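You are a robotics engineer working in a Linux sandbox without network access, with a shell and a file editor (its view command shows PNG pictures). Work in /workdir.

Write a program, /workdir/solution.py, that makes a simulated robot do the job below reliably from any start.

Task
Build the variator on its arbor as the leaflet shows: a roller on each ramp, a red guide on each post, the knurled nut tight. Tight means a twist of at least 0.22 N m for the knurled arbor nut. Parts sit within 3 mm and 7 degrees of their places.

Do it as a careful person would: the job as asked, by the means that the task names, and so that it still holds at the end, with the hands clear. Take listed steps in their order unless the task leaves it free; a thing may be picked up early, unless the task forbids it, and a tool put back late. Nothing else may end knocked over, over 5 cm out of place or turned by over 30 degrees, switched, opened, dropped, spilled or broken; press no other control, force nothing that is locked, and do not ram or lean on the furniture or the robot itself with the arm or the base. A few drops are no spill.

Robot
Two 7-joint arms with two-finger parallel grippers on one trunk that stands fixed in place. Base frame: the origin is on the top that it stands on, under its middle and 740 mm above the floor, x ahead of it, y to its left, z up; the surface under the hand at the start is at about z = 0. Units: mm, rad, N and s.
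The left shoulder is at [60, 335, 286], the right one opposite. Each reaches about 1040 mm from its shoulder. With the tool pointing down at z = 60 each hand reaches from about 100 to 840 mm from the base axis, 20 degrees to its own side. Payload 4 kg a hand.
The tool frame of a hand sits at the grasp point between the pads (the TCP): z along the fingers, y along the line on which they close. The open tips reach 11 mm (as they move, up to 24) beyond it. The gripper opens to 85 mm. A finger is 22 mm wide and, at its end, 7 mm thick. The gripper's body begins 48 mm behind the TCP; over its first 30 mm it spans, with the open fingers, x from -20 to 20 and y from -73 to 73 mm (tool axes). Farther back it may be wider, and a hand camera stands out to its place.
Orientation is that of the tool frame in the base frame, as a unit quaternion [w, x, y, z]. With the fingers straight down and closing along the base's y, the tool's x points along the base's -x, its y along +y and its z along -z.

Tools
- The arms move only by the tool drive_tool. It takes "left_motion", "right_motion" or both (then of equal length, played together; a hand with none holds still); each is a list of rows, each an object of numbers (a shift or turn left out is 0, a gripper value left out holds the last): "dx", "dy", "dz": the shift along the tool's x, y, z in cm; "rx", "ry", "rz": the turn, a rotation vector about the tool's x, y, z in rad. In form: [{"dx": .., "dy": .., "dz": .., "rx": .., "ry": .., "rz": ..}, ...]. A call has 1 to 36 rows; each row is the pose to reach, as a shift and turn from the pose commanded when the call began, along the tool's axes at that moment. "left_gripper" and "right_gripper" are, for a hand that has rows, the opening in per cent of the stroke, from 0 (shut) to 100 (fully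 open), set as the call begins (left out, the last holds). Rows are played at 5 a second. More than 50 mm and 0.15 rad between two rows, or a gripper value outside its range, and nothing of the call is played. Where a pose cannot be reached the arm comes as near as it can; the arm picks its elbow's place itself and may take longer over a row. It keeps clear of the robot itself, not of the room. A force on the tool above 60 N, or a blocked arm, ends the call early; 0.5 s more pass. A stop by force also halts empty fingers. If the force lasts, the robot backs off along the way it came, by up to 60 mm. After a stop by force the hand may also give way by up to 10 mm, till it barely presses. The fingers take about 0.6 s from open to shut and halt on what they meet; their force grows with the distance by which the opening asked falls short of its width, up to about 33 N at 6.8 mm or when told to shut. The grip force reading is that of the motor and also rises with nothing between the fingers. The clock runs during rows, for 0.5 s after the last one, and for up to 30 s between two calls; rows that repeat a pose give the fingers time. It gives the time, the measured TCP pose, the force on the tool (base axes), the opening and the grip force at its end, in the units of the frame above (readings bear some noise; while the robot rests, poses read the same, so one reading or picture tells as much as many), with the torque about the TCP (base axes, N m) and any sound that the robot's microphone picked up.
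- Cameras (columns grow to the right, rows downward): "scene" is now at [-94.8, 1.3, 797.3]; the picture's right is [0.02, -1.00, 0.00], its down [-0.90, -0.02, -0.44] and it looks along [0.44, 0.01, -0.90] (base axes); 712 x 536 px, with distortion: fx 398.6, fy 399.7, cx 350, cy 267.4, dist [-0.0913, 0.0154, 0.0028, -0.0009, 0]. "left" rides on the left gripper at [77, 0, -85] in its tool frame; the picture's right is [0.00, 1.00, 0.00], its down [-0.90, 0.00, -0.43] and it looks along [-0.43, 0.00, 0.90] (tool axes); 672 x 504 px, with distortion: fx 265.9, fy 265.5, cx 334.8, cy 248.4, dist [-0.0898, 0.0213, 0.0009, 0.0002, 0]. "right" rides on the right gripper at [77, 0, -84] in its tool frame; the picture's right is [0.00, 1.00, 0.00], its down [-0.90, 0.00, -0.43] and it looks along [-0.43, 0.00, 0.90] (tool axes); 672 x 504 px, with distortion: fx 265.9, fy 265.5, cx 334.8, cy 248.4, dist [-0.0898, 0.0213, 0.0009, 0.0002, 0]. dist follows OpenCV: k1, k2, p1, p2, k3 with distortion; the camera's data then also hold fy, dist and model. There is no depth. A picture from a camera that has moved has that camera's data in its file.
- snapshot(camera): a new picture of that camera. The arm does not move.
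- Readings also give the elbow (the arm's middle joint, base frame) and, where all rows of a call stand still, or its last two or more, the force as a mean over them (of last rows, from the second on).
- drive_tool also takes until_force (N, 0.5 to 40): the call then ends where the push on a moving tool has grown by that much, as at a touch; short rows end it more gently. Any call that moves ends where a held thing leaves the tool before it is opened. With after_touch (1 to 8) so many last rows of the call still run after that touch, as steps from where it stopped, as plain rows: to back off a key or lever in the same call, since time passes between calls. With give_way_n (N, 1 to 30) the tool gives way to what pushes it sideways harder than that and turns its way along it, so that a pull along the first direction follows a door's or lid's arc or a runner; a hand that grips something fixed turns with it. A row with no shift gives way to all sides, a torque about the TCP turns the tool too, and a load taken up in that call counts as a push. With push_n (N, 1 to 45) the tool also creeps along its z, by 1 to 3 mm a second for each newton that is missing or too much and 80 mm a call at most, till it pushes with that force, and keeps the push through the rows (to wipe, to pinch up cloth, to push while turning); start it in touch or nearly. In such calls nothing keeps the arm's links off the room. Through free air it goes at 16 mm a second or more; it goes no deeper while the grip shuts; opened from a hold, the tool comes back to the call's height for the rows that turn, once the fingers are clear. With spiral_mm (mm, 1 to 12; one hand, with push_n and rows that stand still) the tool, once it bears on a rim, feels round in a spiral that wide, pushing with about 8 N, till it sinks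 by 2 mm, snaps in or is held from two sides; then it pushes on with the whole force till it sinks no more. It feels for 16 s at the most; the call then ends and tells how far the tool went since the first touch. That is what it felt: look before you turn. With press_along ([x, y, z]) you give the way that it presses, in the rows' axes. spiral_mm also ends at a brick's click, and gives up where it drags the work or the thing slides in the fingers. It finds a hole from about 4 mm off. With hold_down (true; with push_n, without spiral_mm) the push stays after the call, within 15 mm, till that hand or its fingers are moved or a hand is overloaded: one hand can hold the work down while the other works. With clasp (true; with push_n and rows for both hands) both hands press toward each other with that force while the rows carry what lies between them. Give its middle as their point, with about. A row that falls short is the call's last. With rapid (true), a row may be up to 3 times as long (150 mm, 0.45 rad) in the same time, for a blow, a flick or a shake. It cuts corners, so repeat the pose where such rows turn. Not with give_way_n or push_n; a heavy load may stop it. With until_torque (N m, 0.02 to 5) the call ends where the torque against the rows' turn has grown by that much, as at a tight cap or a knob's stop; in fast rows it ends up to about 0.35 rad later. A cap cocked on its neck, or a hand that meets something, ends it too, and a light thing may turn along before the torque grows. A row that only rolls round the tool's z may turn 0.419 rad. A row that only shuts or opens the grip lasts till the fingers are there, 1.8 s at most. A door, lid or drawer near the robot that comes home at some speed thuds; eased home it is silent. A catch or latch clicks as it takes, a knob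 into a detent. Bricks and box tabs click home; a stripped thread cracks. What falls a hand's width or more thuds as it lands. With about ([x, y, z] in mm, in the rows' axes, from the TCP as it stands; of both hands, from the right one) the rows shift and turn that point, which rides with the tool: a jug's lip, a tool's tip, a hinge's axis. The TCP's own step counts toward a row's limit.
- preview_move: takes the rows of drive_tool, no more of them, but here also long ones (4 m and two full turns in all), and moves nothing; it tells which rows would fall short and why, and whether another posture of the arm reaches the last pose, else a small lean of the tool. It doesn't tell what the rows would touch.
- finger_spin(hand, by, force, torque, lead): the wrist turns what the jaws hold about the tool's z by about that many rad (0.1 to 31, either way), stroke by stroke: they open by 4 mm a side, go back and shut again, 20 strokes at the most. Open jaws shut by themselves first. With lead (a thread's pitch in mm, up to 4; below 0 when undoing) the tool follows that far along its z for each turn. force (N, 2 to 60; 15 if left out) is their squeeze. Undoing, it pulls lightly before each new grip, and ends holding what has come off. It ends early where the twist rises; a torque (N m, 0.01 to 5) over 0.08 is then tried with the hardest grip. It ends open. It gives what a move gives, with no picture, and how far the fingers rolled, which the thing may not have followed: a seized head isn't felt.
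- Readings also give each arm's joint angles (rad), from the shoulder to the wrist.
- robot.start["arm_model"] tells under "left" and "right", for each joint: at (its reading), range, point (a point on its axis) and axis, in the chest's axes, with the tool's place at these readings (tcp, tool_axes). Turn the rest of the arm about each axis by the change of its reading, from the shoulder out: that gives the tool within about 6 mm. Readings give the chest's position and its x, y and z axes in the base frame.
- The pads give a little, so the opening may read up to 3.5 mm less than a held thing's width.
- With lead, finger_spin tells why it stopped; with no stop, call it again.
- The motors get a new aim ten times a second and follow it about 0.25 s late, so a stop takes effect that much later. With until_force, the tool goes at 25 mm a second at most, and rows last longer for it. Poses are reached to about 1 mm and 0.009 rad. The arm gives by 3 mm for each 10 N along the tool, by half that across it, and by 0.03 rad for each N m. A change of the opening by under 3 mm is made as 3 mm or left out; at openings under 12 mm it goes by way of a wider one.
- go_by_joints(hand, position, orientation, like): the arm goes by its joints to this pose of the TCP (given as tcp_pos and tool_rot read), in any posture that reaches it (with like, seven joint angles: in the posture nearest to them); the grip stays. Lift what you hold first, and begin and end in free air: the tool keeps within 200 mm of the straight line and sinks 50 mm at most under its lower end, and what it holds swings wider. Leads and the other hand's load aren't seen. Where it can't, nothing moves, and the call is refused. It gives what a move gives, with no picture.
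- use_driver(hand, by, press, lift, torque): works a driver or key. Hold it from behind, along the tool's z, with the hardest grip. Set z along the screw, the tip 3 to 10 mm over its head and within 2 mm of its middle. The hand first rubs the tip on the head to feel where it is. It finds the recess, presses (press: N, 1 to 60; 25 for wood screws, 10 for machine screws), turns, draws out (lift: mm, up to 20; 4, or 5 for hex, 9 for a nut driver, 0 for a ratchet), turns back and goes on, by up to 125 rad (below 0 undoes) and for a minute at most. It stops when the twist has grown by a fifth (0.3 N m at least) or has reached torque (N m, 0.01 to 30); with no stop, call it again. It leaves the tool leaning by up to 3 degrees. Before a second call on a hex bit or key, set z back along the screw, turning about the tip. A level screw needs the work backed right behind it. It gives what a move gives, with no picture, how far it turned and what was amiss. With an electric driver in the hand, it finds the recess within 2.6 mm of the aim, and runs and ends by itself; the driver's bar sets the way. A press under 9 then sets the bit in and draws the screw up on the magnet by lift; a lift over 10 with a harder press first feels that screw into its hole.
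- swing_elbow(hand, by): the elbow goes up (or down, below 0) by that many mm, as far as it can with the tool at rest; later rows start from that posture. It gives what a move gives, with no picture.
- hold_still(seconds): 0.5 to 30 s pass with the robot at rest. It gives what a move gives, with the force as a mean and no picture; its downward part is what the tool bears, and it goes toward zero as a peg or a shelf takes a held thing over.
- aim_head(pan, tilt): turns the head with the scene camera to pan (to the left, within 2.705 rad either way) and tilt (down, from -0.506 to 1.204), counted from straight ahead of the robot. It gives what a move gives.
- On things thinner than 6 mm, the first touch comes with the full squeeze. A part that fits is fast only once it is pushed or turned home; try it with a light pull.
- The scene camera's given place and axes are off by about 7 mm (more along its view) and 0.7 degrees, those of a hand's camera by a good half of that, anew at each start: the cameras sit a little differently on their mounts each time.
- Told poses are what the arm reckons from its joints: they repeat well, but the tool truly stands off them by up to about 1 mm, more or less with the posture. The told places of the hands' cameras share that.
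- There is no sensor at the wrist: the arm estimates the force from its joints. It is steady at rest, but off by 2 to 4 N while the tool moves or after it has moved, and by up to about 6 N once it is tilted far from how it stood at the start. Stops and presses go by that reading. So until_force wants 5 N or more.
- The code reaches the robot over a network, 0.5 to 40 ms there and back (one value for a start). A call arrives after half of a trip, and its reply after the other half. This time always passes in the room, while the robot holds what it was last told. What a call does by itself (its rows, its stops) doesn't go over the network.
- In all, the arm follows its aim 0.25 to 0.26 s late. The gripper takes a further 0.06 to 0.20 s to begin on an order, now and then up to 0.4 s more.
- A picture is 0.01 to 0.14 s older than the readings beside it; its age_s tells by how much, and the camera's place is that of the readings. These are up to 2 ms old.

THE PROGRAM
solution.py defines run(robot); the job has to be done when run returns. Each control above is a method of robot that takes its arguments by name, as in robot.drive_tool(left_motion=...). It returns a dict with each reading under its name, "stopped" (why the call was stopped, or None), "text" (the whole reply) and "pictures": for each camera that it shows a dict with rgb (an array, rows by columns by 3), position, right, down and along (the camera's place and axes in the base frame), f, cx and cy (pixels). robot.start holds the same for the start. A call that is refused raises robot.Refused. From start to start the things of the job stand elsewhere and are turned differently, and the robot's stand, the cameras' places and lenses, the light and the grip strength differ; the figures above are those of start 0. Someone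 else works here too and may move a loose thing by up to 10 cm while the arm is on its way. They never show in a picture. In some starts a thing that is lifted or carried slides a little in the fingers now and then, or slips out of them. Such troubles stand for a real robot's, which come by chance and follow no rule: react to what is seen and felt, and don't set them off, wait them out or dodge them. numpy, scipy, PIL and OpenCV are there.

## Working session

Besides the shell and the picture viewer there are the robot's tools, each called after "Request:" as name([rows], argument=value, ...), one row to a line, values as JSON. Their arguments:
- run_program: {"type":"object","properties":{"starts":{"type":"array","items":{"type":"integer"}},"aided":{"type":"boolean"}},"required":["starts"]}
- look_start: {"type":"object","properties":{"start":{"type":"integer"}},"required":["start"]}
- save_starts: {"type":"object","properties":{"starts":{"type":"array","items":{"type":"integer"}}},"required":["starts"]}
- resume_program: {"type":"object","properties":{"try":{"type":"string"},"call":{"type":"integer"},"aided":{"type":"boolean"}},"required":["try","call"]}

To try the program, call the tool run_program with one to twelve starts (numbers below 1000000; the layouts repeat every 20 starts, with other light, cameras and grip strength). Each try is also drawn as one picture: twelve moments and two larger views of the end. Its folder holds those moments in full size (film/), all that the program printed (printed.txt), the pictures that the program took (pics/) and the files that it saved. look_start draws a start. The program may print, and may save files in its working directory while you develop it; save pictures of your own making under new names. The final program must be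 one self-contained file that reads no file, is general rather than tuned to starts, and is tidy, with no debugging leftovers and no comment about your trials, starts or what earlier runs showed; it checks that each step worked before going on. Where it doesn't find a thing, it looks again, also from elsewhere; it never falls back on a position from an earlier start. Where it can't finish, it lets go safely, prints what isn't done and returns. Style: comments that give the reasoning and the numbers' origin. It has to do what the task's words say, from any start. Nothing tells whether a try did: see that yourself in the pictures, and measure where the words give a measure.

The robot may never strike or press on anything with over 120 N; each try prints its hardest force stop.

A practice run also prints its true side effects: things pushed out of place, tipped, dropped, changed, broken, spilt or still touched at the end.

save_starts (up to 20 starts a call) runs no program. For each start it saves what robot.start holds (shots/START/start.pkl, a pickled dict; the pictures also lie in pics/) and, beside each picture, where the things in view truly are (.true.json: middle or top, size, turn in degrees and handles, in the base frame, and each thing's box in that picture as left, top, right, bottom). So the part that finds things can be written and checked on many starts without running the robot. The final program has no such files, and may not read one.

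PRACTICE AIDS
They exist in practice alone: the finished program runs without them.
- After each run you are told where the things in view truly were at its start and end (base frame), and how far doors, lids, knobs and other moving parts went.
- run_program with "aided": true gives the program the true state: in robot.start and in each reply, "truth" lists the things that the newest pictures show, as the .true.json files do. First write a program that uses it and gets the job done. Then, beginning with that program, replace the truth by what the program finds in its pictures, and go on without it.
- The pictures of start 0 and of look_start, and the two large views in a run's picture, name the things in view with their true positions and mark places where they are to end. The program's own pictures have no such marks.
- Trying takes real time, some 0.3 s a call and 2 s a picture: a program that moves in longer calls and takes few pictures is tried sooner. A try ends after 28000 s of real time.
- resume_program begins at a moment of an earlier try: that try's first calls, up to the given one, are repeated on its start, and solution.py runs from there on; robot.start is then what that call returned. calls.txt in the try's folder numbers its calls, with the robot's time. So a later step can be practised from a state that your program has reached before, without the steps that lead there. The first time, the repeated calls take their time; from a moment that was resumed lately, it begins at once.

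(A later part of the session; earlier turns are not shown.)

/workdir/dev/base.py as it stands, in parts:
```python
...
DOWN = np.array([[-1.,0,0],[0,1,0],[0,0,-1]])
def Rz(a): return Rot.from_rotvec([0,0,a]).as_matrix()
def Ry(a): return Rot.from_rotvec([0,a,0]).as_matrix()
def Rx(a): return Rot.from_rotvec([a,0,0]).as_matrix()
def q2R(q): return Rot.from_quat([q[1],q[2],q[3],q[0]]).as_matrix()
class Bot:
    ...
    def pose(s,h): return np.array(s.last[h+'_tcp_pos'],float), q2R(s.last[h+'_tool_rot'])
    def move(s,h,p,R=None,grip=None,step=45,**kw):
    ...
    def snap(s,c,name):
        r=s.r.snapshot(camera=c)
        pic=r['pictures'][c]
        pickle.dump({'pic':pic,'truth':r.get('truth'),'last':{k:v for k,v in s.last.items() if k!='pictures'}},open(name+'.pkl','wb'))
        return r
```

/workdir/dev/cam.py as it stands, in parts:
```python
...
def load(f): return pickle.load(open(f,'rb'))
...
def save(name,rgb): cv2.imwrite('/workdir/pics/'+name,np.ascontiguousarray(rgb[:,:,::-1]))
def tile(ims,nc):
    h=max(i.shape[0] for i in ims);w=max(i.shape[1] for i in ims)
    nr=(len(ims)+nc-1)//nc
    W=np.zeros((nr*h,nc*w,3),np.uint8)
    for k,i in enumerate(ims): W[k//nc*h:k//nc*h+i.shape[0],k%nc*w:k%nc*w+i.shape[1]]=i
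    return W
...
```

View /workdir/pics/a.png

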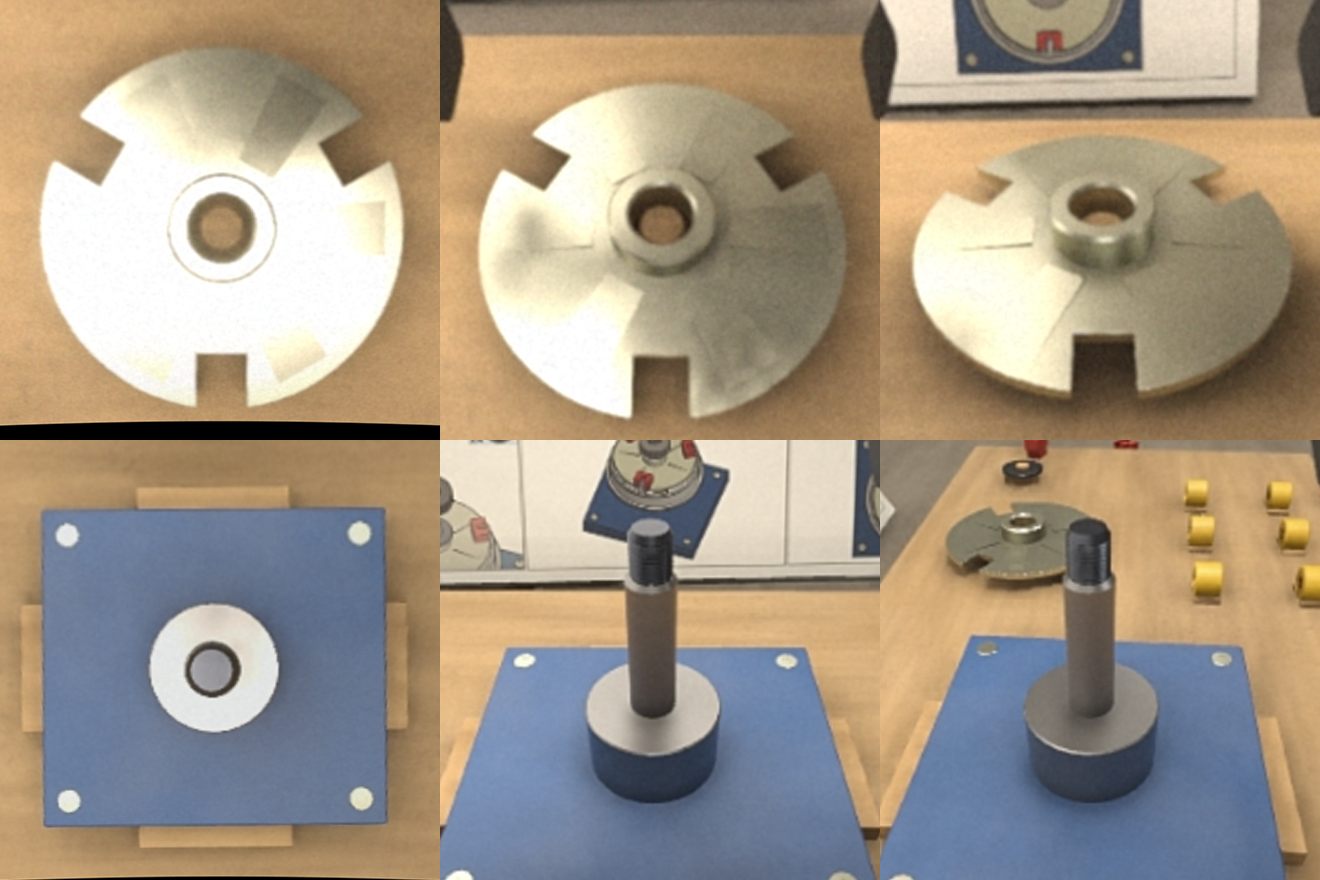

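View /workdir/pics/b.png

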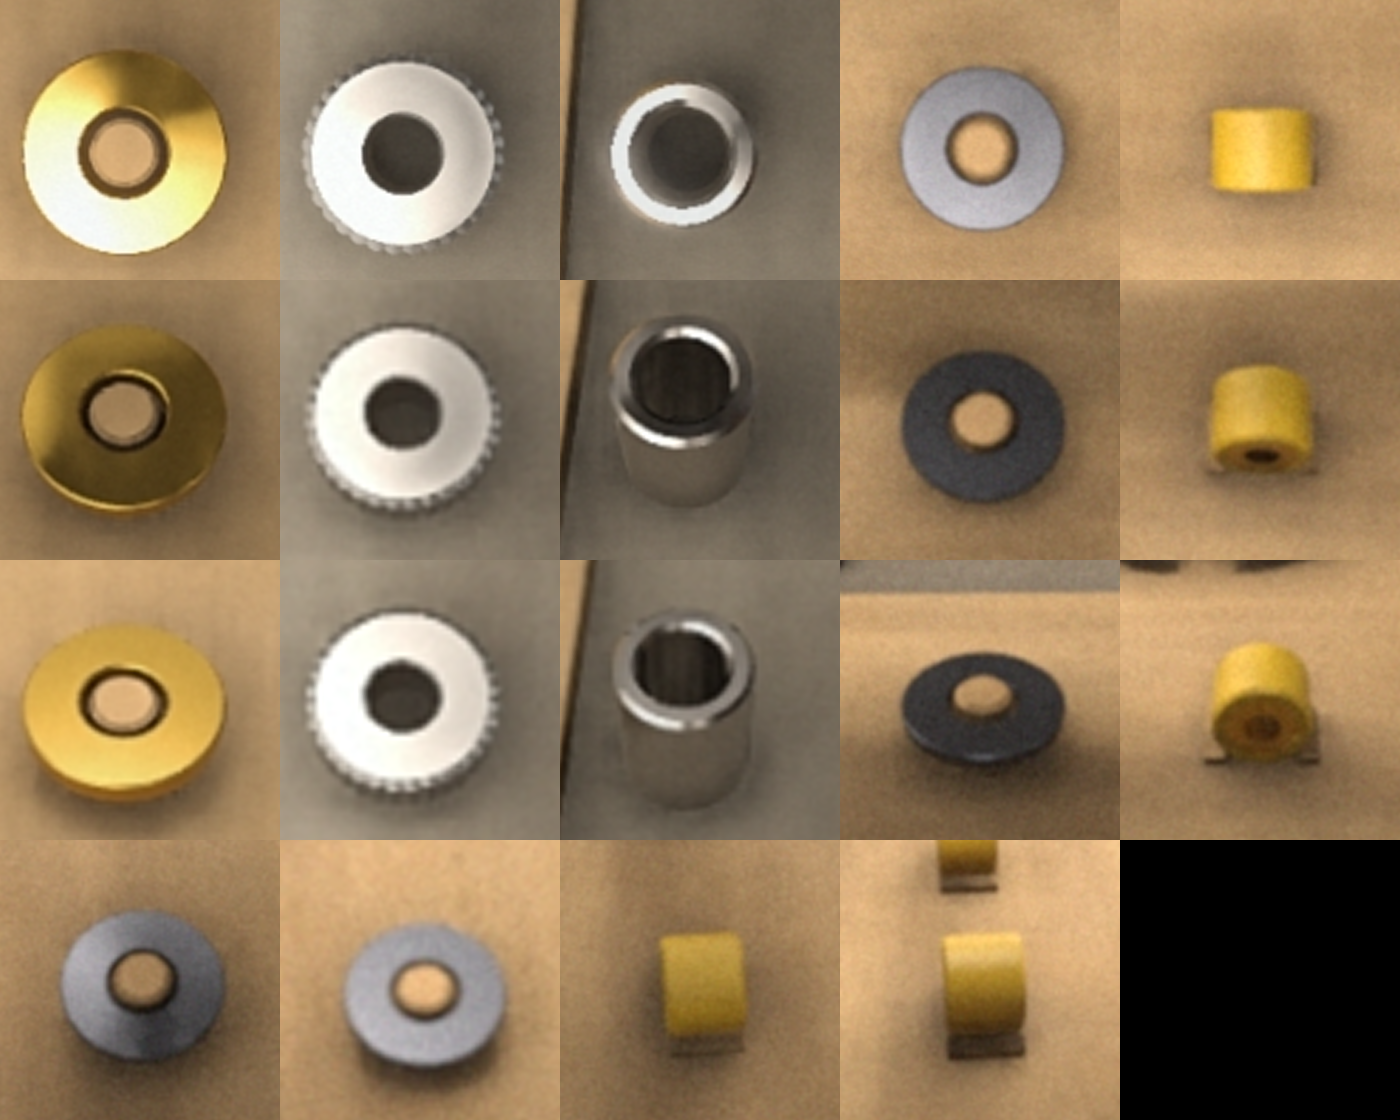

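```bash
cd /workdir; python3 -c "
import sys,glob; sys.path.insert(0,'dev')
from cam import *
from base import *
np.set_printoptions(precision=4,suppress=True,linewidth=200)
for n in ['leaf0','leaf5','pulley0','pulley1','pulley2','pulley3','pulley6','arbor0','spacer0','nut0','nut1','nut2','boss0','boss2','plate0','plate2','plate3','roller0']:
    d=load(f'runs/003_start0/{n}.pkl');p=d['pic'];l=d['last']
    h='right' if n[:5] in('plate','rolle') else 'left'
    R=q2R(l[h+'_tool_rot']);t=np.array(l[h+'_tcp_pos'])
    print(n,t,R.T@(p['position']-t),R.T@p['along'],l[h+'_joint angles'],l['stopped'])
print(load('runs/003_start0/nut2.pkl')['last']['text'][:600])
"; cat runs/003_start0/printed.txt
```

```text
leaf0 [592.1 225.2 266.5] [ 77.3645  -0.3952 -84.5946] [-0.4302 -0.0025  0.9028] [-0.042, 0.271, -0.422, 1.976, 0.962, 0.391, 1.998] None
leaf5 [555.1 119.  190.9] [ 77.3787  -0.5854 -84.4645] [-0.4311 -0.0022  0.9023] [0.389, 0.429, -0.304, 2.047, 1.459, 0.518, 1.236] None
pulley0 [471.5 280.1 104. ] [ 77.1416  -0.6921 -84.3921] [-0.431  -0.0013  0.9023] [-0.443, 0.698, -0.853, 1.883, 0.677, 0.881, 2.388] None
pulley1 [408.8 279.9  91.3] [ 77.5711  -0.876  -84.4471] [-0.4311 -0.0013  0.9022] [-0.459, 0.618, -0.845, 2.098, 0.703, 0.737, 2.293] None
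pulley2 [386.4 280.4 127. ] [ 77.715   -0.8757 -84.4089] [-0.4317 -0.      0.9021] [-0.368, 0.278, -0.726, 2.531, 1.644, 0.307, 1.264] None
pulley3 [396.6 267.4  90.7] [ 77.2596  -0.6936 -84.3102] [-0.4314  0.0012  0.9022] [-0.579, 1.504, -1.899, 2.131, 1.339, 1.812, 3.051] None
pulley6 [381.4 278.2  91.1] [ 76.8478  -0.763  -84.5123] [-0.4289  0.0006  0.9034] [-0.586, 0.686, -1.07, 2.182, 0.88, 0.803, -1.206] None
arbor0 [437.1  91.2 174.9] [ 77.3017  -1.024  -84.3415] [-0.4319 -0.0024  0.9019] [1.283, 0.709, 1.192, 1.733, -0.702, 1.208, -3.035] None
spacer0 [270.2 153.9  83.2] [ 77.2614  -0.8735 -84.386 ] [-0.4316  0.0007  0.9021] [0.983, 0.365, 0.365, 2.377, -0.302, 0.442, -2.005] None
nut0 [160.4 124.9  67.5] [ 77.4736  -0.6984 -84.3066] [-0.4314 -0.0003  0.9023] [-1.213, -0.698, -1.824, 2.499, -1.087, 0.791, -1.396] None
nut1 [158.3 186.2 132.3] [ 77.452   -0.7938 -84.3406] [-0.432   0.0006  0.9019] [-0.881, -0.276, -1.525, 2.529, -0.443, 0.681, -1.93] None
nut2 [158.1 192.1 169.8] [ 77.3932  -0.6469 -84.4734] [-0.4312 -0.0003  0.9022] [-0.724, -0.522, -0.916, 2.531, -0.627, 1.021, -1.415] None
boss0 [193.  -11.3  85. ] [ 77.3355  -0.8806 -84.2296] [-0.4317  0.0011  0.902 ] [-1.244, -0.761, -2.002, 2.065, -0.901, 0.927, -1.894] None
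boss2 [188.3  69.8 160.4] [ 77.512   -0.6551 -84.4748] [-0.4322 -0.0013  0.9018] [-1.028, -0.302, -1.51, 2.529, -1.15, 0.733, -1.22] None
plate0 [491.9 -79.3  81.1] [ 77.1   0.  -84.8] [-0.4321 -0.0021  0.9018] [0.072, 0.86, -0.784, 1.609, 0.705, 0.974, 2.047] None
plate2 [413.2 -79.4  71.4] [ 76.8174   0.2405 -84.999 ] [-0.4309 -0.0018  0.9024] [0.555, 0.592, -0.386, 2.201, 1.454, 0.538, 0.934] None
plate3 [416.  -62.3  67.1] [ 76.7671   0.2709 -84.7835] [-0.4296 -0.0011  0.903 ] [-0.068, 1.215, -1.422, 1.806, 1.25, 1.356, 2.964] None
roller0 [386.7 -95.4  75.7] [ 77.0002   0.046  -84.8   ] [-0.4318 -0.0017  0.902 ] [-0.14, 1.374, -1.667, 1.948, 1.353, 1.587, 1.319] None
time_s: 98.2
left_tcp_pos: [158.1, 192.1, 169.8]
left_tool_rot: [0.043, 0.68, 0.731, -0.041]
left_force: [0.3, 0.3, 0.8]
left_moment: [-0.04, -0.02, 0.04]
left_width: 85.2
left_grasp_force: 0.0
left_joint angles: [-0.724, -0.522, -0.916, 2.531, -0.627, 1.021, -1.415]
left_elbow: [-105.9, 194.0, 648.1]
left hand out of reach, approached as far as the arm can: row 1 (row 1: joint 4 at its end (1 is at the shoulder); short by 38.0 mm and 0.105 rad)
right_tcp_pos: [399.6, -349.5, 299.8]
right_tool_rot: [0.0, 0.0, 1.0, 0.0]
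right_force: [1.7, -1.1, 0.8]
right_moment: [0.07, 0.48, 0.15]
right_width:
```

View /workdir/runs/003_start0/film.png

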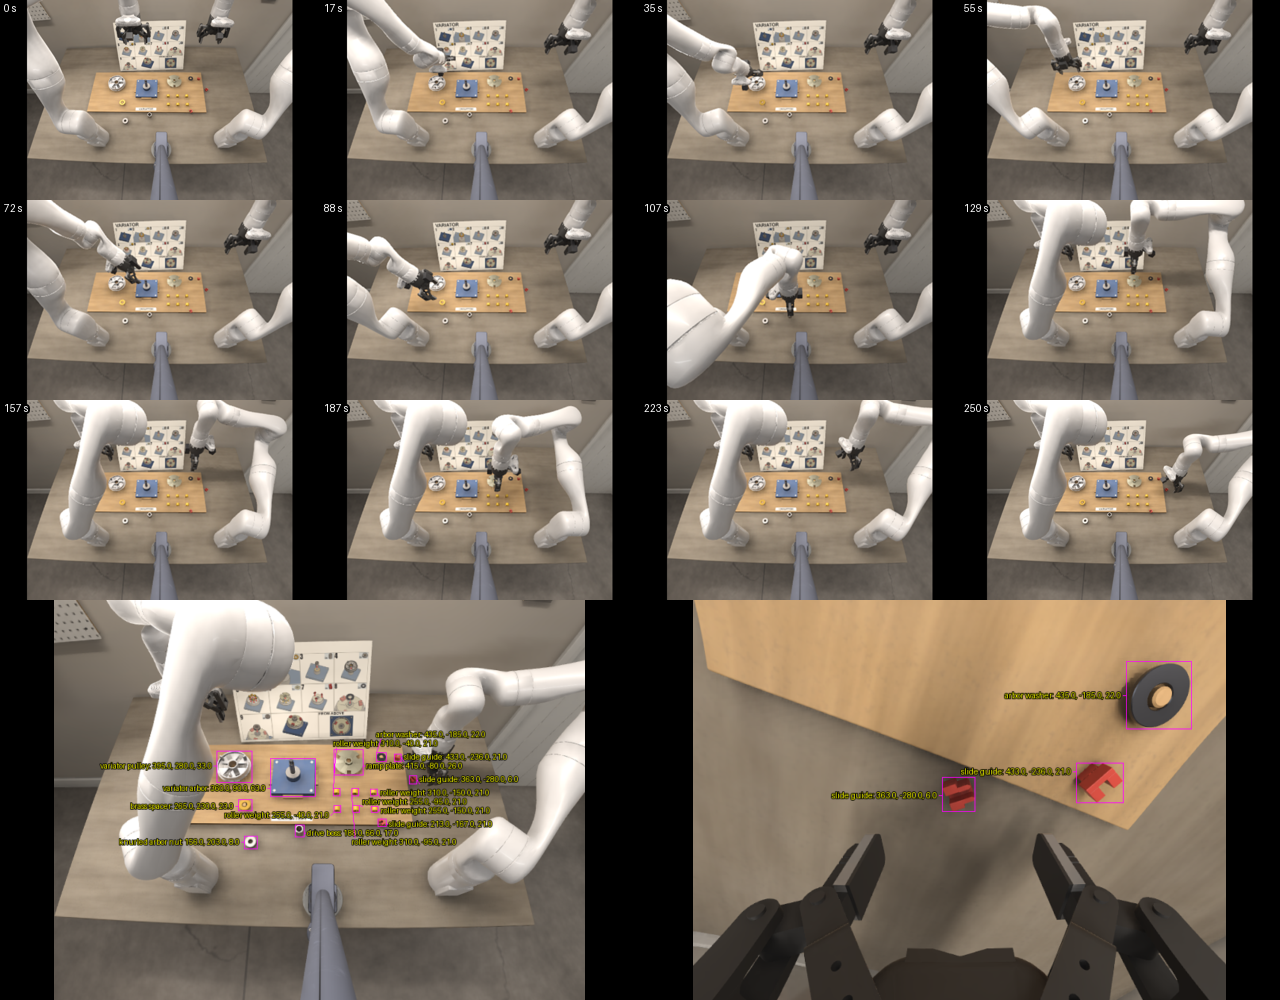

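```bash
cd /workdir; cat > dev/kin.py <<'EOF'
import numpy as np, pickle
from scipy.spatial.transform import Rotation as Rot
def fk(m,q):
    R=np.eye(3);t=np.zeros(3);pts=[];axs=[]
    for p,a,q0,qq in zip(m['point'],m['axis'],m['at'],q):
        p=np.array(p);a=np.array(a);a=a/np.linalg.norm(a)
        pts.append(R@p+t);axs.append(R@a)
        Q=Rot.from_rotvec(a*(qq-q0)).as_matrix()
        t=t+R@(p-Q@p);R=R@Q
    return R@np.array(m['tcp'])+t,R@np.array(m['tool_axes']).T,np.array(pts),np.array(axs)
if __name__=='__main__':
    np.set_printoptions(precision=3,suppress=True,linewidth=200)
    for s in (0,1,2):
        d=pickle.load(open(f'shots/{s}/start.pkl','rb'))
        for h in ('left','right'):
            t,R,p,a=fk(d['arm_model'][h],np.zeros(7))
            if s==0: print(h,t,R,p,a,sep='\n')
    for s in range(20):
        d=pickle.load(open(f'shots/{s}/start.pkl','rb'))
        print(s,d['chest position'],d['arm_model']['left']['point'][0],d['left_tcp_pos'],d['left_tool_rot'],d['right_tcp_pos'],d['head pan, tilt'],[ (round(p['f']),p['rgb'].shape[:2]) for p in d['pictures'].values()])
EOF
python3 dev/kin.py
```

```text
left
[  59.777  328.595 1044.674]
[[-1.  0. -0.]
 [-0. -1. -0.]
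 [-0. -0.  1.]]
[[  60.     330.    -128.3  ]
 [  60.048  335.408    0.   ]
 [  60.016  341.709  210.41 ]
 [  59.941  335.276  420.772]
 [  59.956  329.015  629.225]
 [  59.908  328.814  735.174]
 [  59.863  328.628  902.574]]
[[ 0.  0. -1.]
 [-0.  1.  0.]
 [-0. -0.  1.]
 [-0.  1. -0.]
 [-0.  0.  1.]
 [-0.  1.  0.]
 [-0. -0.  1.]]
right
[  60.013 -328.682 1044.661]
[[-1.  0.  0.]
 [-0. -1. -0.]
 [ 0. -0.  1.]]
[[  60.    -330.    -128.3  ]
 [  60.017 -335.323    0.   ]
 [  60.028 -341.737  210.416]
 [  59.957 -335.384  420.743]
 [  59.936 -328.952  629.218]
 [  59.971 -328.799  735.161]
 [  59.992 -328.658  902.561]]
[[ 0.  0.  1.]
 [-0.  1.  0.]
 [-0.  0. -1.]
 [ 0.  1.  0.]
 [-0.  0. -1.]
 [-0.  1.  0.]
 [-0.  0. -1.]]
0 [-0.0, 0.0, 285.9] [60.0, 330.0, -128.3] [442.8, 124.1, 314.7] [0.0, 0.0, 1.0, 0.0] [487.4, -240.9, 279.2] [0.021, 1.121] [(399, (536, 712)), (266, (504, 672)), (266, (504, 672))]
1 [0.0, 0.0, 285.7] [60.0, 330.0, -128.3] [444.4, 118.0, 256.8] [0.0, 0.0, 1.0, 0.0] [421.9, -183.2, 330.0] [0.171, 1.105] [(332, (536, 712)), (266, (504, 672)), (266, (504, 672))]
2 [-0.2, -0.1, 286.0] [60.0, 330.0, -128.3] [465.7, 279.7, 269.8] [0.0, 0.0, 1.0, 0.0] [440.7, -132.0, 338.7] [0.321, 0.92] [(418, (536, 712)), (266, (504, 672)), (266, (504, 672))]
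3 [0.1, 0.0, 285.8] [60.0, 330.0, -128.3] [436.9, 143.5, 315.8] [0.0, -0.001, 1.0, -0.001] [462.6, -285.2, 313.5] [-0.054, 1.201] [(360, (536, 712)), (266, (504, 672)), (266, (504, 672))]
4 [0.1, 0.1, 285.7] [60.0, 330.0, -128.3] [423.0, 182.9, 262.3] [0.0, -0.002, 1.0, 0.0] [486.3, -242.2, 330.5] [0.019, 1.131] [(393, (536, 712)), (266, (504, 672)), (266, (504, 672))]
5 [0.2, 0.2, 285.6] [60.0, 330.0, -128.3] [423.9, 177.6, 346.8] [0.0, 0.0, 1.0, 0.0] [426.8, -170.5, 302.7] [0.188, 1.025] [(414, (536, 712)), (266, (504, 672)), (266, (504, 672))]
6 [0.0, -0.1, 285.7] [60.0, 330.0, -128.3] [419.3, 188.4, 318.5] [0.0, 0.0, 1.0, 0.0] [423.6, -177.9, 335.8] [0.178, 1.08] [(327, (536, 712)), (266, (504, 672)), (266, (504, 672))]
7 [0.1, 0.1, 285.9] [60.0, 330.0, -128.3] [444.9, 115.8, 289.9] [0.0, 0.0, 1.0, 0.0] [453.4, -300.1, 363.1] [-0.164, 1.201] [(342, (536, 712)), (266, (504, 672)), (266, (504, 672))]
8 [-0.0, -0.1, 285.8] [60.0, 330.0, -128.3] [531.5, 244.2, 272.0] [0.001, 0.0, 1.0, -0.001] [423.9, -177.5, 287.4] [0.347, 1.086] [(386, (536, 712)), (266, (504, 672)), (266, (504, 672))]
9 [0.3, 0.1, 285.8] [60.0, 330.0, -128.3] [405.5, 216.5, 359.4] [0.0, -0.001, 1.0, 0.0] [434.3, -152.4, 263.2] [0.223, 1.094] [(322, (536, 712)), (266, (504, 672)), (266, (504, 672))]
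10 [-0.0, 0.1, 285.8] [60.0, 330.0, -128.3] [427.9, 168.2, 306.1] [0.0, -0.001, 1.0, 0.0] [484.3, -247.1, 269.4] [0.082, 1.072] [(334, (536, 712)), (266, (504, 672)), (266, (504, 672))]
11 [-0.3, 0.0, 285.8] [60.0, 330.0, -128.3] [422.4, 180.5, 282.7] [0.0, 0.001, 1.0, 0.0] [429.3, -164.3, 352.5] [-0.131, 1.201] [(366, (536, 712)), (266, (504, 672)), (266, (504, 672))]
12 [0.0, 0.2, 285.9] [60.0, 330.0, -128.3] [365.5, 89.0, 353.0] [0.0, 0.0, 1.0, 0.0] [479.5, -256.1, 269.2] [0.007, 1.114] [(386, (536, 712)), (266, (504, 672)), (266, (504, 672))]
13 [0.1, -0.0, 285.7] [60.0, 330.0, -128.3] [439.9, 133.7, 302.1] [0.0, 0.0, 1.0, 0.0] [430.6, -160.8, 316.9] [0.014, 1.145] [(333, (536, 712)), (266, (504, 672)), (266, (504, 672))]
14 [0.1, -0.0, 285.9] [60.0, 330.0, -128.3] [481.3, 252.1, 330.8] [0.0, -0.001, 1.0, 0.0] [433.5, -153.6, 268.7] [0.391, 0.923] [(362, (536, 712)), (266, (504, 672)), (266, (504, 672))]
15 [-0.2, -0.1, 285.9] [60.0, 330.0, -128.3] [449.0, 305.5, 340.4] [0.0, 0.0, 1.0, 0.001] [536.6, -88.0, 266.1] [0.298, 1.058] [(342, (536, 712)), (266, (504, 672)), (266, (504, 672))]
16 [-0.2, 0.0, 285.8] [60.0, 330.0, -128.3] [366.9, 81.5, 364.5] [0.0, 0.0, 1.0, -0.001] [471.8, -270.2, 280.2] [-0.133, 1.168] [(331, (536, 712)), (266, (504, 672)), (266, (504, 672))]
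17 [-0.0, -0.0, 285.8] [60.0, 330.0, -128.3] [420.1, 187.2, 354.5] [0.0, 0.0, 1.0, 0.0] [433.6, -153.5, 362.4] [-0.087, 1.061] [(341, (536, 712)), (266, (504, 672)), (266, (504, 672))]
18 [0.0, -0.0, 285.7] [60.0, 330.0, -128.3] [492.7, 228.6, 255.1] [0.0, -0.001, 1.0, -0.001] [480.8, -253.5, 299.4] [0.435, 1.201] [(326, (536, 712)), (266, (504, 672)), (266, (504, 672))]
19 [0.0, 0.1, 285.7] [60.0, 330.0, -128.3] [437.3, 141.7, 343.2] [0.0, -0.001, 1.0, 0.0] [494.4, -226.4, 272.3] [0.145, 1.066] [(356, (536, 712)), (266, (504, 672)), (266, (504, 672))]
```

```bash
cd /workdir; cat dev/base.py > solution.py; cat >> solution.py <<'EOF'
CAM=np.array([77,0,-85.])
def run(robot):
    np.set_printoptions(precision=2,suppress=True,linewidth=200)
    b=Bot(robot)
    A=np.array([360,90,0.])
    b.move('right',[400,-350,300],DOWN)
    for h,sg in (('left',1),('right',-1)):
        i=0
        b.move(h,A+[0,0,200],DOWN,grip=100)
        for k in range(11):
            yaw=sg*k*0.5
            R=Rz(yaw)@DOWN
            p=A+Rz(yaw)@[45,0,150]
            r=b.move(h,p,R)
            p1,R1=b.pose(h)
            b.last=robot.hold_still(seconds=0.5)
            p2,R2=b.pose(h)
            print(h,k,p1-p,p2-p,Rot.from_matrix(R2@R.T).as_rotvec()*1000,b.last[h+'_joint angles'],b.last[h+'_force'])
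            b.snap(h,f'{h}{i}'); i+=1
        b.move(h,A+[0,0,200],Rz(sg*3.5)@DOWN)
        for yaw in (sg*3.5,sg*2,sg*.5):
            for (tx,ty,z) in ((0,0,260),(.35,0,170),(-.35,0,170),(0,-.3,170),(0,.35,170)):
                R=Rz(yaw)@Rx(tx)@Ry(ty)@DOWN
                c=A+[0,0,26]-R@np.array([-.15,0,1])*(z+60)
                p=c-R@CAM
                r=b.move(h,p,R)
                b.last=robot.hold_still(seconds=0.5)
                p2,R2=b.pose(h)
                print(h,i,p2-p,Rot.from_matrix(R2@R.T).as_rotvec()*1000,b.last[h+'_joint angles'],b.last[h+'_force'])
                b.snap(h,f'{h}{i}'); i+=1
        b.move(h,[380,sg*200,220],DOWN)
        b.move(h,[400,sg*350,300],DOWN)
    # finger pictures, the other camera looking from the side
    b.move('right',[330,-60,170],Rz(-np.pi/2)@DOWN)
    R=Rz(np.pi*1.5)@Ry(-1.1)@DOWN
    b.move('left',[330,200,250],Rz(np.pi*0.5)@DOWN)
    print(robot.preview_move(left_motion=[dict(dz=10),dict(dx=40,dz=10)]))
    b.move('left',[330,200,250],DOWN)
    b.move('right',[330,-60,170],DOWN)
    b.move('left',[330,200,200],Rz(-np.pi/2)@DOWN)
    b.move('left',[330,130,180],Rz(-np.pi/2)@Ry(-1.1)@DOWN)
    b.move('right',[330,-60,170],Rz(-np.pi/2)@DOWN)
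    for g in (100,70,50,35,25,15,0):
        p,R=b.pose('right')
        b.move('right',p,R,grip=g); b.last=robot.hold_still(seconds=1)
        print(g,b.last['right_width'],b.last['right_grasp_force'])
        b.snap('right',f'fin{g}'); b.snap('left',f'side{g}')
    b.move('right',[330,-60,170],DOWN,grip=30); b.last=robot.hold_still(seconds=1)
    b.snap('left','sideB')
    b.move('left',[330,170,220]); b.snap('left','sideC');b.snap('scene','sc')
EOF
```

```text
(no output)
```

Request:
run_program(starts=[0,1])

```text
start 0: the program ran to its end; ended at 198 s after 207 calls; force stops 0; side effects: none; picture: runs/004_start0/film.png
truly, at the start (base frame, mm): brass spacer middle [265.0, 230.0, 23.0], turned -90.0 degrees; drive boss middle [188.0, 66.0, 17.0], turned 124.0 degrees; variator pulley middle [395.0, 280.0, 33.0], turned -90.0 degrees; roller weight middle [255.0, -40.0, 21.0], turned -90.0 degrees; roller weight middle [255.0, -95.0, 21.0], turned -90.0 degrees; roller weight middle [255.0, -150.0, 21.0], turned -90.0 degrees; roller weight middle [310.0, -40.0, 21.0], turned -90.0 degrees; roller weight middle [310.0, -95.0, 21.0], turned -90.0 degrees; roller weight middle [310.0, -150.0, 21.0], turned -90.0 degrees; ramp plate middle [415.0, -80.0, 26.0], turned -90.0 degrees; slide guide middle [213.0, -167.0, 21.0], turned 121.0 degrees; slide guide middle [363.0, -280.0, 6.0], turned -138.0 degrees; slide guide middle [433.0, -236.0, 21.0], turned -19.0 degrees; arbor washer middle [435.0, -185.0, 22.0], turned -90.0 degrees; knurled arbor nut middle [156.0, 203.0, 8.0], turned 162.0 degrees; variator leaflet middle [609.0, 69.0, 133.0], turned -88.0 degrees
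truly, at the end (base frame, mm): brass spacer middle [265.0, 230.0, 23.0], turned -90.0 degrees; drive boss middle [188.0, 66.0, 17.0], turned 124.0 degrees; variator pulley middle [395.0, 280.0, 33.0], turned -90.0 degrees; roller weight middle [255.0, -40.0, 21.0], turned -90.0 degrees; roller weight middle [255.0, -95.0, 21.0], turned -90.0 degrees; roller weight middle [255.0, -150.0, 21.0], turned -90.0 degrees; roller weight middle [310.0, -40.0, 21.0], turned -90.0 degrees; roller weight middle [310.0, -95.0, 21.0], turned -90.0 degrees; roller weight middle [310.0, -150.0, 21.0], turned -90.0 degrees; ramp plate middle [415.0, -80.0, 26.0], turned -90.0 degrees; slide guide middle [213.0, -167.0, 21.0], turned 121.0 degrees; slide guide middle [363.0, -280.0, 6.0], turned -138.0 degrees; slide guide middle [433.0, -236.0, 21.0], turned -19.0 degrees; arbor washer middle [435.0, -185.0, 22.0], turned -90.0 degrees; knurled arbor nut middle [156.0, 203.0, 8.0], turned 162.0 degrees; variator arbor middle [360.0, 90.0, 63.0], turned -90.0 degrees
133, -2.602] [-0.4, -1.1, -0.1]
right 11 [ 0.66  0.03 -0.4 ] [-5.54  3.04 -5.41] [1.047, 0.515, 0.075, 1.319, -0.038, 1.312, -1.335] [1.8, -0.5, 0.7]
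right 12 [-0.24  0.53  0.29] [ 0.3  -1.94  1.36] [1.105, 0.991, 0.094, 0.778, -0.017, 1.717, -1.398] [1.4, -0.3, 0.5]
right 13 [ 0.24 -0.15 -0.31] [ 0.81 -2.97  4.62] [0.906, 0.34, -0.052, 2.053, -0.18, 0.412, -1.154] [1.2, 0.9, -0.4]
right 14 [-0.21 -0.21 -0.68] [ 0.64  4.1  -5.7 ] [0.672, 0.698, -0.194, 1.342, -0.168, 1.23, -1.127] [-0.2, -1.1, 0.6]
right 15 [ 0.05 -0.35  0.26] [ 1.93 -1.7  -0.51] [1.4, 0.632, 0.105, 1.576, 0.344, 1.0, -1.869] [1.2, 1.3, 0.4]
right 16 [-0.13  0.57  0.5 ] [-3.24  5.05 -2.76] [0.691, 0.501, -0.398, 1.386, 0.192, 1.299, 0.044] [0.1, -0.2, -1.2]
right 17 [0.6  0.05 0.19] [ 7.9  -0.56  8.13] [1.094, 0.56, -0.251, 1.682, 0.56, 1.04, -0.483] [0.8, 1.1, 0.8]
right 18 [-0.02 -0.46 -0.51] [-5.27 -5.46 -2.86] [0.356, 0.728, -0.504, 1.44, 0.01, 1.171, 0.367] [1.7, -0.7, 0.2]
right 19 [-0.34  0.36  0.52] [2.31 0.09 3.96] [0.834, 0.853, -0.325, 1.052, 0.257, 1.571, 0.016] [1.4, -1.0, 1.4]
right 20 [-0.2  -0.09  0.36] [-1.38  3.21 -4.61] [0.45, 0.365, -0.485, 2.142, 0.239, 0.346, 0.044] [0.0, 0.9, 0.1]
right 21 [-0.25 -0.2   0.  ] [-0.49 -1.94  2.76] [0.443, 0.688, -0.881, 1.262, 0.52, 1.421, 1.363] [-0.2, -0.8, 0.0]
right 22 [-0.46  0.11  0.09] [-4.29  4.49 -6.36] [0.021, 0.677, -1.161, 1.967, 0.981, 0.716, 0.942] [0.7, 0.5, 0.3]
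right 23 [0.17 0.14 0.39] [ 5.46 -1.32  1.42] [0.731, 1.127, -0.724, 0.646, 0.618, 1.852, 1.497] [0.3, 0.2, 2.1]
right 24 [-0.13 -0.08 -0.48] [-0.36  2.01  5.44] [0.73, 0.724, -0.707, 1.468, 0.777, 1.276, 1.023] [0.9, 1.1, 1.5]
right 25 [ 0.13 -0.02  0.56] [ 0.15 -3.44 -5.04] [0.173, 0.981, -0.956, 1.258, 0.424, 1.281, 1.623] [0.5, -0.6, -0.8]
{'stopped': None, 'text': 'left hand would fall short: row 2 (row 2: the arm would meet the other arm; short by 234.0 mm and 0.0 rad; no clear posture reaches the last pose from here; it does with the tool turned by [0.0, -0.262, 0.0] rad about the base axes)', 'left hand would fall short': 'row 2 (row 2: the arm would meet the other arm; short by 234.0 mm and 0.0 rad; no clear posture reaches the last pose from here; it does with the tool turned by [0.0, -0.262, 0.0] rad about the base axes)', 'pictures': {}}
STOP stopped in row 8 (left hand): the arm was blocked (upper arm on something outside); the commanded pose is now the measured one
100 85.2 0.1
70 59.1 0.0
50 42.4 0.1
35 30.4 0.0
25 21.2 0.1
15 12.3 0.0
0 0.0 23.4

start 1: the program ran to its end; ended at 202 s after 207 calls; force stops 0; side effects: none; picture: runs/004_start1/film.png
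truly, at the start (base frame, mm): brass spacer middle [265.0, 230.0, 23.0], turned -90.0 degrees; drive boss middle [192.0, 7.0, 17.0], turned -36.0 degrees; variator pulley middle [395.0, 280.0, 33.0], turned -90.0 degrees; roller weight middle [255.0, -40.0, 21.0], turned -90.0 degrees; roller weight middle [255.0, -95.0, 21.0], turned -90.0 degrees; roller weight middle [255.0, -150.0, 21.0], turned -90.0 degrees; roller weight middle [310.0, -40.0, 21.0], turned -90.0 degrees; roller weight middle [310.0, -95.0, 21.0], turned -90.0 degrees; roller weight middle [310.0, -150.0, 21.0], turned -90.0 degrees; ramp plate middle [415.0, -80.0, 26.0], turned -90.0 degrees; slide guide middle [164.0, -210.0, 9.0], turned 81.0 degrees; slide guide middle [380.0, -185.0, 21.0], turned -80.0 degrees; slide guide middle [329.0, -244.0, 21.0], turned 124.0 degrees; arbor washer middle [435.0, -185.0, 22.0], turned -90.0 degrees; knurled arbor nut middle [165.0, 311.0, 8.0], turned 173.0 degrees; variator leaflet middle [614.0, 101.0, 133.0], turned -89.0 degrees
truly, at the end (base frame, mm): brass spacer middle [265.0, 230.0, 23.0], turned -90.0 degrees; drive boss middle [192.0, 7.0, 17.0], turned -36.0 degrees; variator pulley middle [395.0, 280.0, 33.0], turned -90.0 degrees; roller weight middle [255.0, -40.0, 21.0], turned -90.0 degrees; roller weight middle [255.0, -95.0, 21.0], turned -90.0 degrees; roller weight middle [255.0, -150.0, 21.0], turned -90.0 degrees; roller weight middle [310.0, -40.0, 21.0], turned -90.0 degrees; roller weight middle [310.0, -95.0, 21.0], turned -90.0 degrees; roller weight middle [310.0, -150.0, 21.0], turned -90.0 degrees; ramp plate middle [415.0, -80.0, 26.0], turned -90.0 degrees; slide guide middle [164.0, -210.0, 9.0], turned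 81.0 degrees; slide guide middle [380.0, -185.0, 21.0], turned -80.0 degrees; slide guide middle [329.0, -244.0, 21.0], turned 124.0 degrees; arbor washer middle [435.0, -185.0, 22.0], turned -90.0 degrees; knurled arbor nut middle [165.0, 311.0, 8.0], turned 173.0 degrees; variator arbor middle [360.0, 90.0, 63.0], turned -90.0 degrees
1.1, 1.1, -1.0]
right 11 [-0.04  0.03 -0.7 ] [-5.9   1.07 -1.48] [1.103, 0.515, 0.164, 1.325, -0.08, 1.314, -1.297] [1.4, -0.5, -0.8]
right 12 [ 0.76 -0.67 -0.21] [-0.99  1.94 -1.2 ] [1.126, 0.995, 0.168, 0.778, -0.075, 1.721, -1.367] [-0.4, -0.6, -0.5]
right 13 [0.24 0.25 0.69] [ 0.58 -4.22  0.4 ] [1.121, 0.337, 0.216, 2.059, -0.396, 0.44, -0.953] [1.1, 1.9, -0.4]
right 14 [-0.91 -0.21  0.02] [-0.54  2.    2.68] [0.754, 0.686, -0.051, 1.344, -0.257, 1.248, -1.052] [-0.2, -1.0, -0.4]
right 15 [ 0.85  0.55 -0.54] [-2.84  3.17 -3.6 ] [1.482, 0.642, 0.241, 1.571, 0.244, 0.986, -1.785] [1.3, 0.5, -0.9]
right 16 [-1.03 -0.23  0.9 ] [ 6.01 -5.65  1.68] [0.773, 0.469, -0.258, 1.412, 0.122, 1.267, 0.101] [0.6, 0.7, -0.7]
right 17 [ 0.7  -0.05 -0.01] [ 1.48  3.44 -0.52] [1.175, 0.553, -0.127, 1.677, 0.487, 1.025, -0.424] [0.9, 0.2, -0.1]
right 18 [-0.62 -0.66 -0.11] [-3.02 -1.67 -2.95] [0.401, 0.709, -0.414, 1.443, -0.059, 1.173, 0.422] [-0.9, 1.3, 0.0]
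right 19 [-0.44  0.26 -0.28] [-1.02 -2.05  4.47] [0.873, 0.845, -0.241, 1.052, 0.204, 1.564, 0.051] [0.8, 0.7, -1.3]
right 20 [ 0.5  -0.09  0.26] [-2.63  5.16 -5.48] [0.51, 0.354, -0.407, 2.14, 0.14, 0.344, 0.14] [1.2, 2.0, -0.1]
right 21 [-0.65  0.2   0.3 ] [ 1.44 -2.43  0.83] [0.482, 0.658, -0.787, 1.262, 0.457, 1.398, 1.405] [-0.6, -0.6, -1.5]
right 22 [-0.16 -0.19 -0.21] [ 2.11 -2.28 -0.97] [0.061, 0.614, -1.059, 1.979, 0.895, 0.632, 1.018] [1.2, 0.6, -0.7]
right 23 [-0.43  0.24 -0.01] [-4.42  1.2   1.36] [0.766, 1.108, -0.583, 0.635, 0.508, 1.84, 1.543] [-0.4, 0.0, -0.5]
right 24 [ 0.07  0.02 -0.28] [4.54 2.8  2.11] [0.803, 0.682, -0.555, 1.473, 0.677, 1.216, 1.089] [0.0, -0.3, -0.2]
right 25 [0.23 0.18 0.26] [-3.33 -2.56 -2.46] [0.225, 0.927, -0.81, 1.257, 0.298, 1.255, 1.712] [0.0, 0.3, -1.9]
{'stopped': None, 'text': 'left hand would fall short: row 2 (row 2: the arm would meet the other arm; short by 235.0 mm and 0.0 rad; no clear posture reaches the last pose from here; it does with the tool turned by [0.0, 0.262, 0.0] rad about the base axes)', 'left hand would fall short': 'row 2 (row 2: the arm would meet the other arm; short by 235.0 mm and 0.0 rad; no clear posture reaches the last pose from here; it does with the tool turned by [0.0, 0.262, 0.0] rad about the base axes)', 'pictures': {}}
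STOP stopped in row 8 (left hand): the arm was blocked (upper arm on something outside); the commanded pose is now the measured one
100 85.2 0.1
70 59.3 0.1
50 42.5 0.0
35 30.5 0.1
25 21.1 0.1
15 12.5 0.0
0 0.0 23.1
```

```bash
cd /workdir; head -26 runs/004_start0/printed.txt | cut -c1-170; python3 -c "
import sys; sys.path.insert(0,'dev')
from cam import *
L=lambda n:load(f'runs/004_start0/{n}.pkl')['pic']
save('a.png',tile([L(n)['rgb'] for n in ('left0','left13','fin100','fin25','side25','sc')],2))
"
```

```text
left 0 [ 0.  -0.2 -0.4] [-0.2 -0.1  0.1] [0. 0. 0.] [0.188, 0.527, -0.6, 1.82, 0.368, 0.908, 2.185] [0.2, -0.2, -1.0]
left 1 [-0.19  0.03  0.1 ] [0.21 0.53 0.1 ] [0.   0.   1.11] [0.22, 0.468, -0.48, 1.876, 0.278, 0.864, 1.803] [0.2, -0.5, 1.5]
left 2 [-0.61 -1.07  0.2 ] [ 0.19  0.03 -0.2 ] [-0.96  1.76 -2.9 ] [0.279, 0.408, -0.363, 1.946, 0.192, 0.82, 1.398] [0.7, -0.8, 2.0]
left 3 [ 0.42 -0.49  0.3 ] [ 0.42 -0.49  0.1 ] [-1.36  1.46  1.47] [0.372, 0.354, -0.25, 2.014, 0.117, 0.787, 0.951] [0.2, -0.6, 1.3]
left 4 [-0.67  0.18  0.6 ] [-0.37 -0.12 -0.2 ] [-2.16 -3.37 -1.68] [0.499, 0.312, -0.143, 2.072, 0.065, 0.759, 0.459] [-0.1, -0.9, 0.6]
left 5 [ 0.15  0.67 -0.2 ] [ 0.15  0.67 -0.3 ] [-1.26 -3.8  -1.28] [0.641, 0.297, -0.044, 2.091, 0.023, 0.75, -0.056] [0.5, 0.1, 1.2]
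left 6 [ 0.15 -0.95 -0.1 ] [-0.15 -0.65  0.2 ] [4.41 5.7  3.54] [0.808, 0.314, 0.089, 2.059, -0.04, 0.777, -0.557] [0.4, 0.0, 1.2]
left 7 [ 0.04 -0.61  0.4 ] [ 0.14 -0.11  0.4 ] [ 1.97  0.36 -4.43] [0.929, 0.342, 0.192, 2.018, -0.089, 0.791, -1.038] [0.3, -1.1, 1.6]
left 8 [-0.09  0.56 -0.4 ] [-0.39  0.36 -0.2 ] [-6.28 -0.68  3.62] [1.016, 0.384, 0.305, 1.963, -0.164, 0.813, -1.48] [-0.1, -0.2, 0.5]
left 9 [ 0.89 -0.61  0.5 ] [ 0.49 -0.21  0.2 ] [ 5.63 -0.6   2.64] [1.086, 0.442, 0.431, 1.887, -0.232, 0.866, -1.901] [0.4, 0.6, 1.1]
left 10 [ 0.34  0.05 -0.2 ] [ 0.14 -0.15 -0.2 ] [-1.6   1.2   0.58] [1.122, 0.485, 0.555, 1.845, -0.323, 0.899, -2.276] [0.4, -0.3, 1.0]
left 11 [-0.54 -0.03  0.1 ] [ 1.07 -5.9   1.48] [0.911, 0.194, 0.202, 1.799, -0.038, 1.15, -1.056] [0.9, -0.5, 0.4]
left 12 [ 0.44 -0.55 -0.01] [ 6.17  4.65 -3.81] [0.646, 0.105, 0.175, 2.391, -0.586, 0.461, -0.323] [-0.8, -1.5, 1.6]
left 13 [-0.14  0.57  0.19] [-6.28 -2.08  4.98] [1.063, 0.627, 0.264, 1.541, -0.026, 1.311, -1.175] [1.3, 0.7, 1.7]
left 14 [ 0.39 -0.59  0.92] [ 1.25 -1.89 -2.58] [0.613, 0.464, 0.175, 1.754, -0.318, 1.162, -0.644] [-1.2, -0.2, 1.3]
left 15 [ 0.25  0.15 -0.24] [ 1.94  1.01 -0.68] [1.677, 0.358, 0.602, 2.161, 0.241, 0.661, -1.655] [0.0, 0.1, 1.8]
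left 16 [-0.53  0.83  0.2 ] [0.48 4.45 1.08] [0.597, 0.175, -0.04, 1.822, 0.005, 1.15, 0.501] [-0.4, -1.1, 0.4]
left 17 [ 0.78 -0.44 -0.21] [-5.62 -3.56  1.67] [0.286, 0.504, -0.026, 1.763, -0.25, 1.143, 0.965] [0.1, 0.7, 0.6]
left 18 [-0.1   0.45 -0.31] [5.62 3.56 1.67] [1.372, 0.244, 0.349, 2.213, 0.415, 0.709, -0.211] [1.3, 1.6, 1.6]
left 19 [-0.44 -0.66  0.92] [-8.5  -5.34 -6.02] [0.897, 0.517, 0.201, 1.66, 0.026, 1.237, 0.426] [-0.4, 0.9, 0.4]
left 20 [ 0.2  -0.31  0.26] [ 7.34 -3.37  1.59] [0.243, 0.134, -0.042, 2.431, -0.651, 0.419, 1.438] [0.0, 0.6, 1.0]
left 21 [ 0.35  1.4  -0.7 ] [-0.99  3.87  1.11] [0.426, 0.269, -0.222, 1.709, 0.061, 1.175, 1.977] [0.5, -0.7, 0.9]
left 22 [-0.13 -0.94 -0.21] [-1.13 -0.94  2.71] [0.613, 0.712, -0.176, 1.379, 0.22, 1.403, 1.798] [0.9, -0.2, 1.4]
left 23 [0.24 0.79 0.69] [ 3.72  0.16 -5.32] [-0.363, 0.283, -0.792, 2.257, -0.045, 0.414, 2.304] [-0.5, -0.9, 0.7]
left 24 [ 0.17 -0.62  0.52] [-5.05  2.36  2.21] [0.709, 0.323, -0.258, 2.0, 0.506, 0.855, 1.347] [-0.9, -0.5, 1.4]
left 25 [0.43 0.22 0.06] [-1.05  2.42 -3.18] [-0.047, 0.7, -0.565, 1.585, 0.077, 1.157, 2.161] [0.6, -0.6, 1.2]
```

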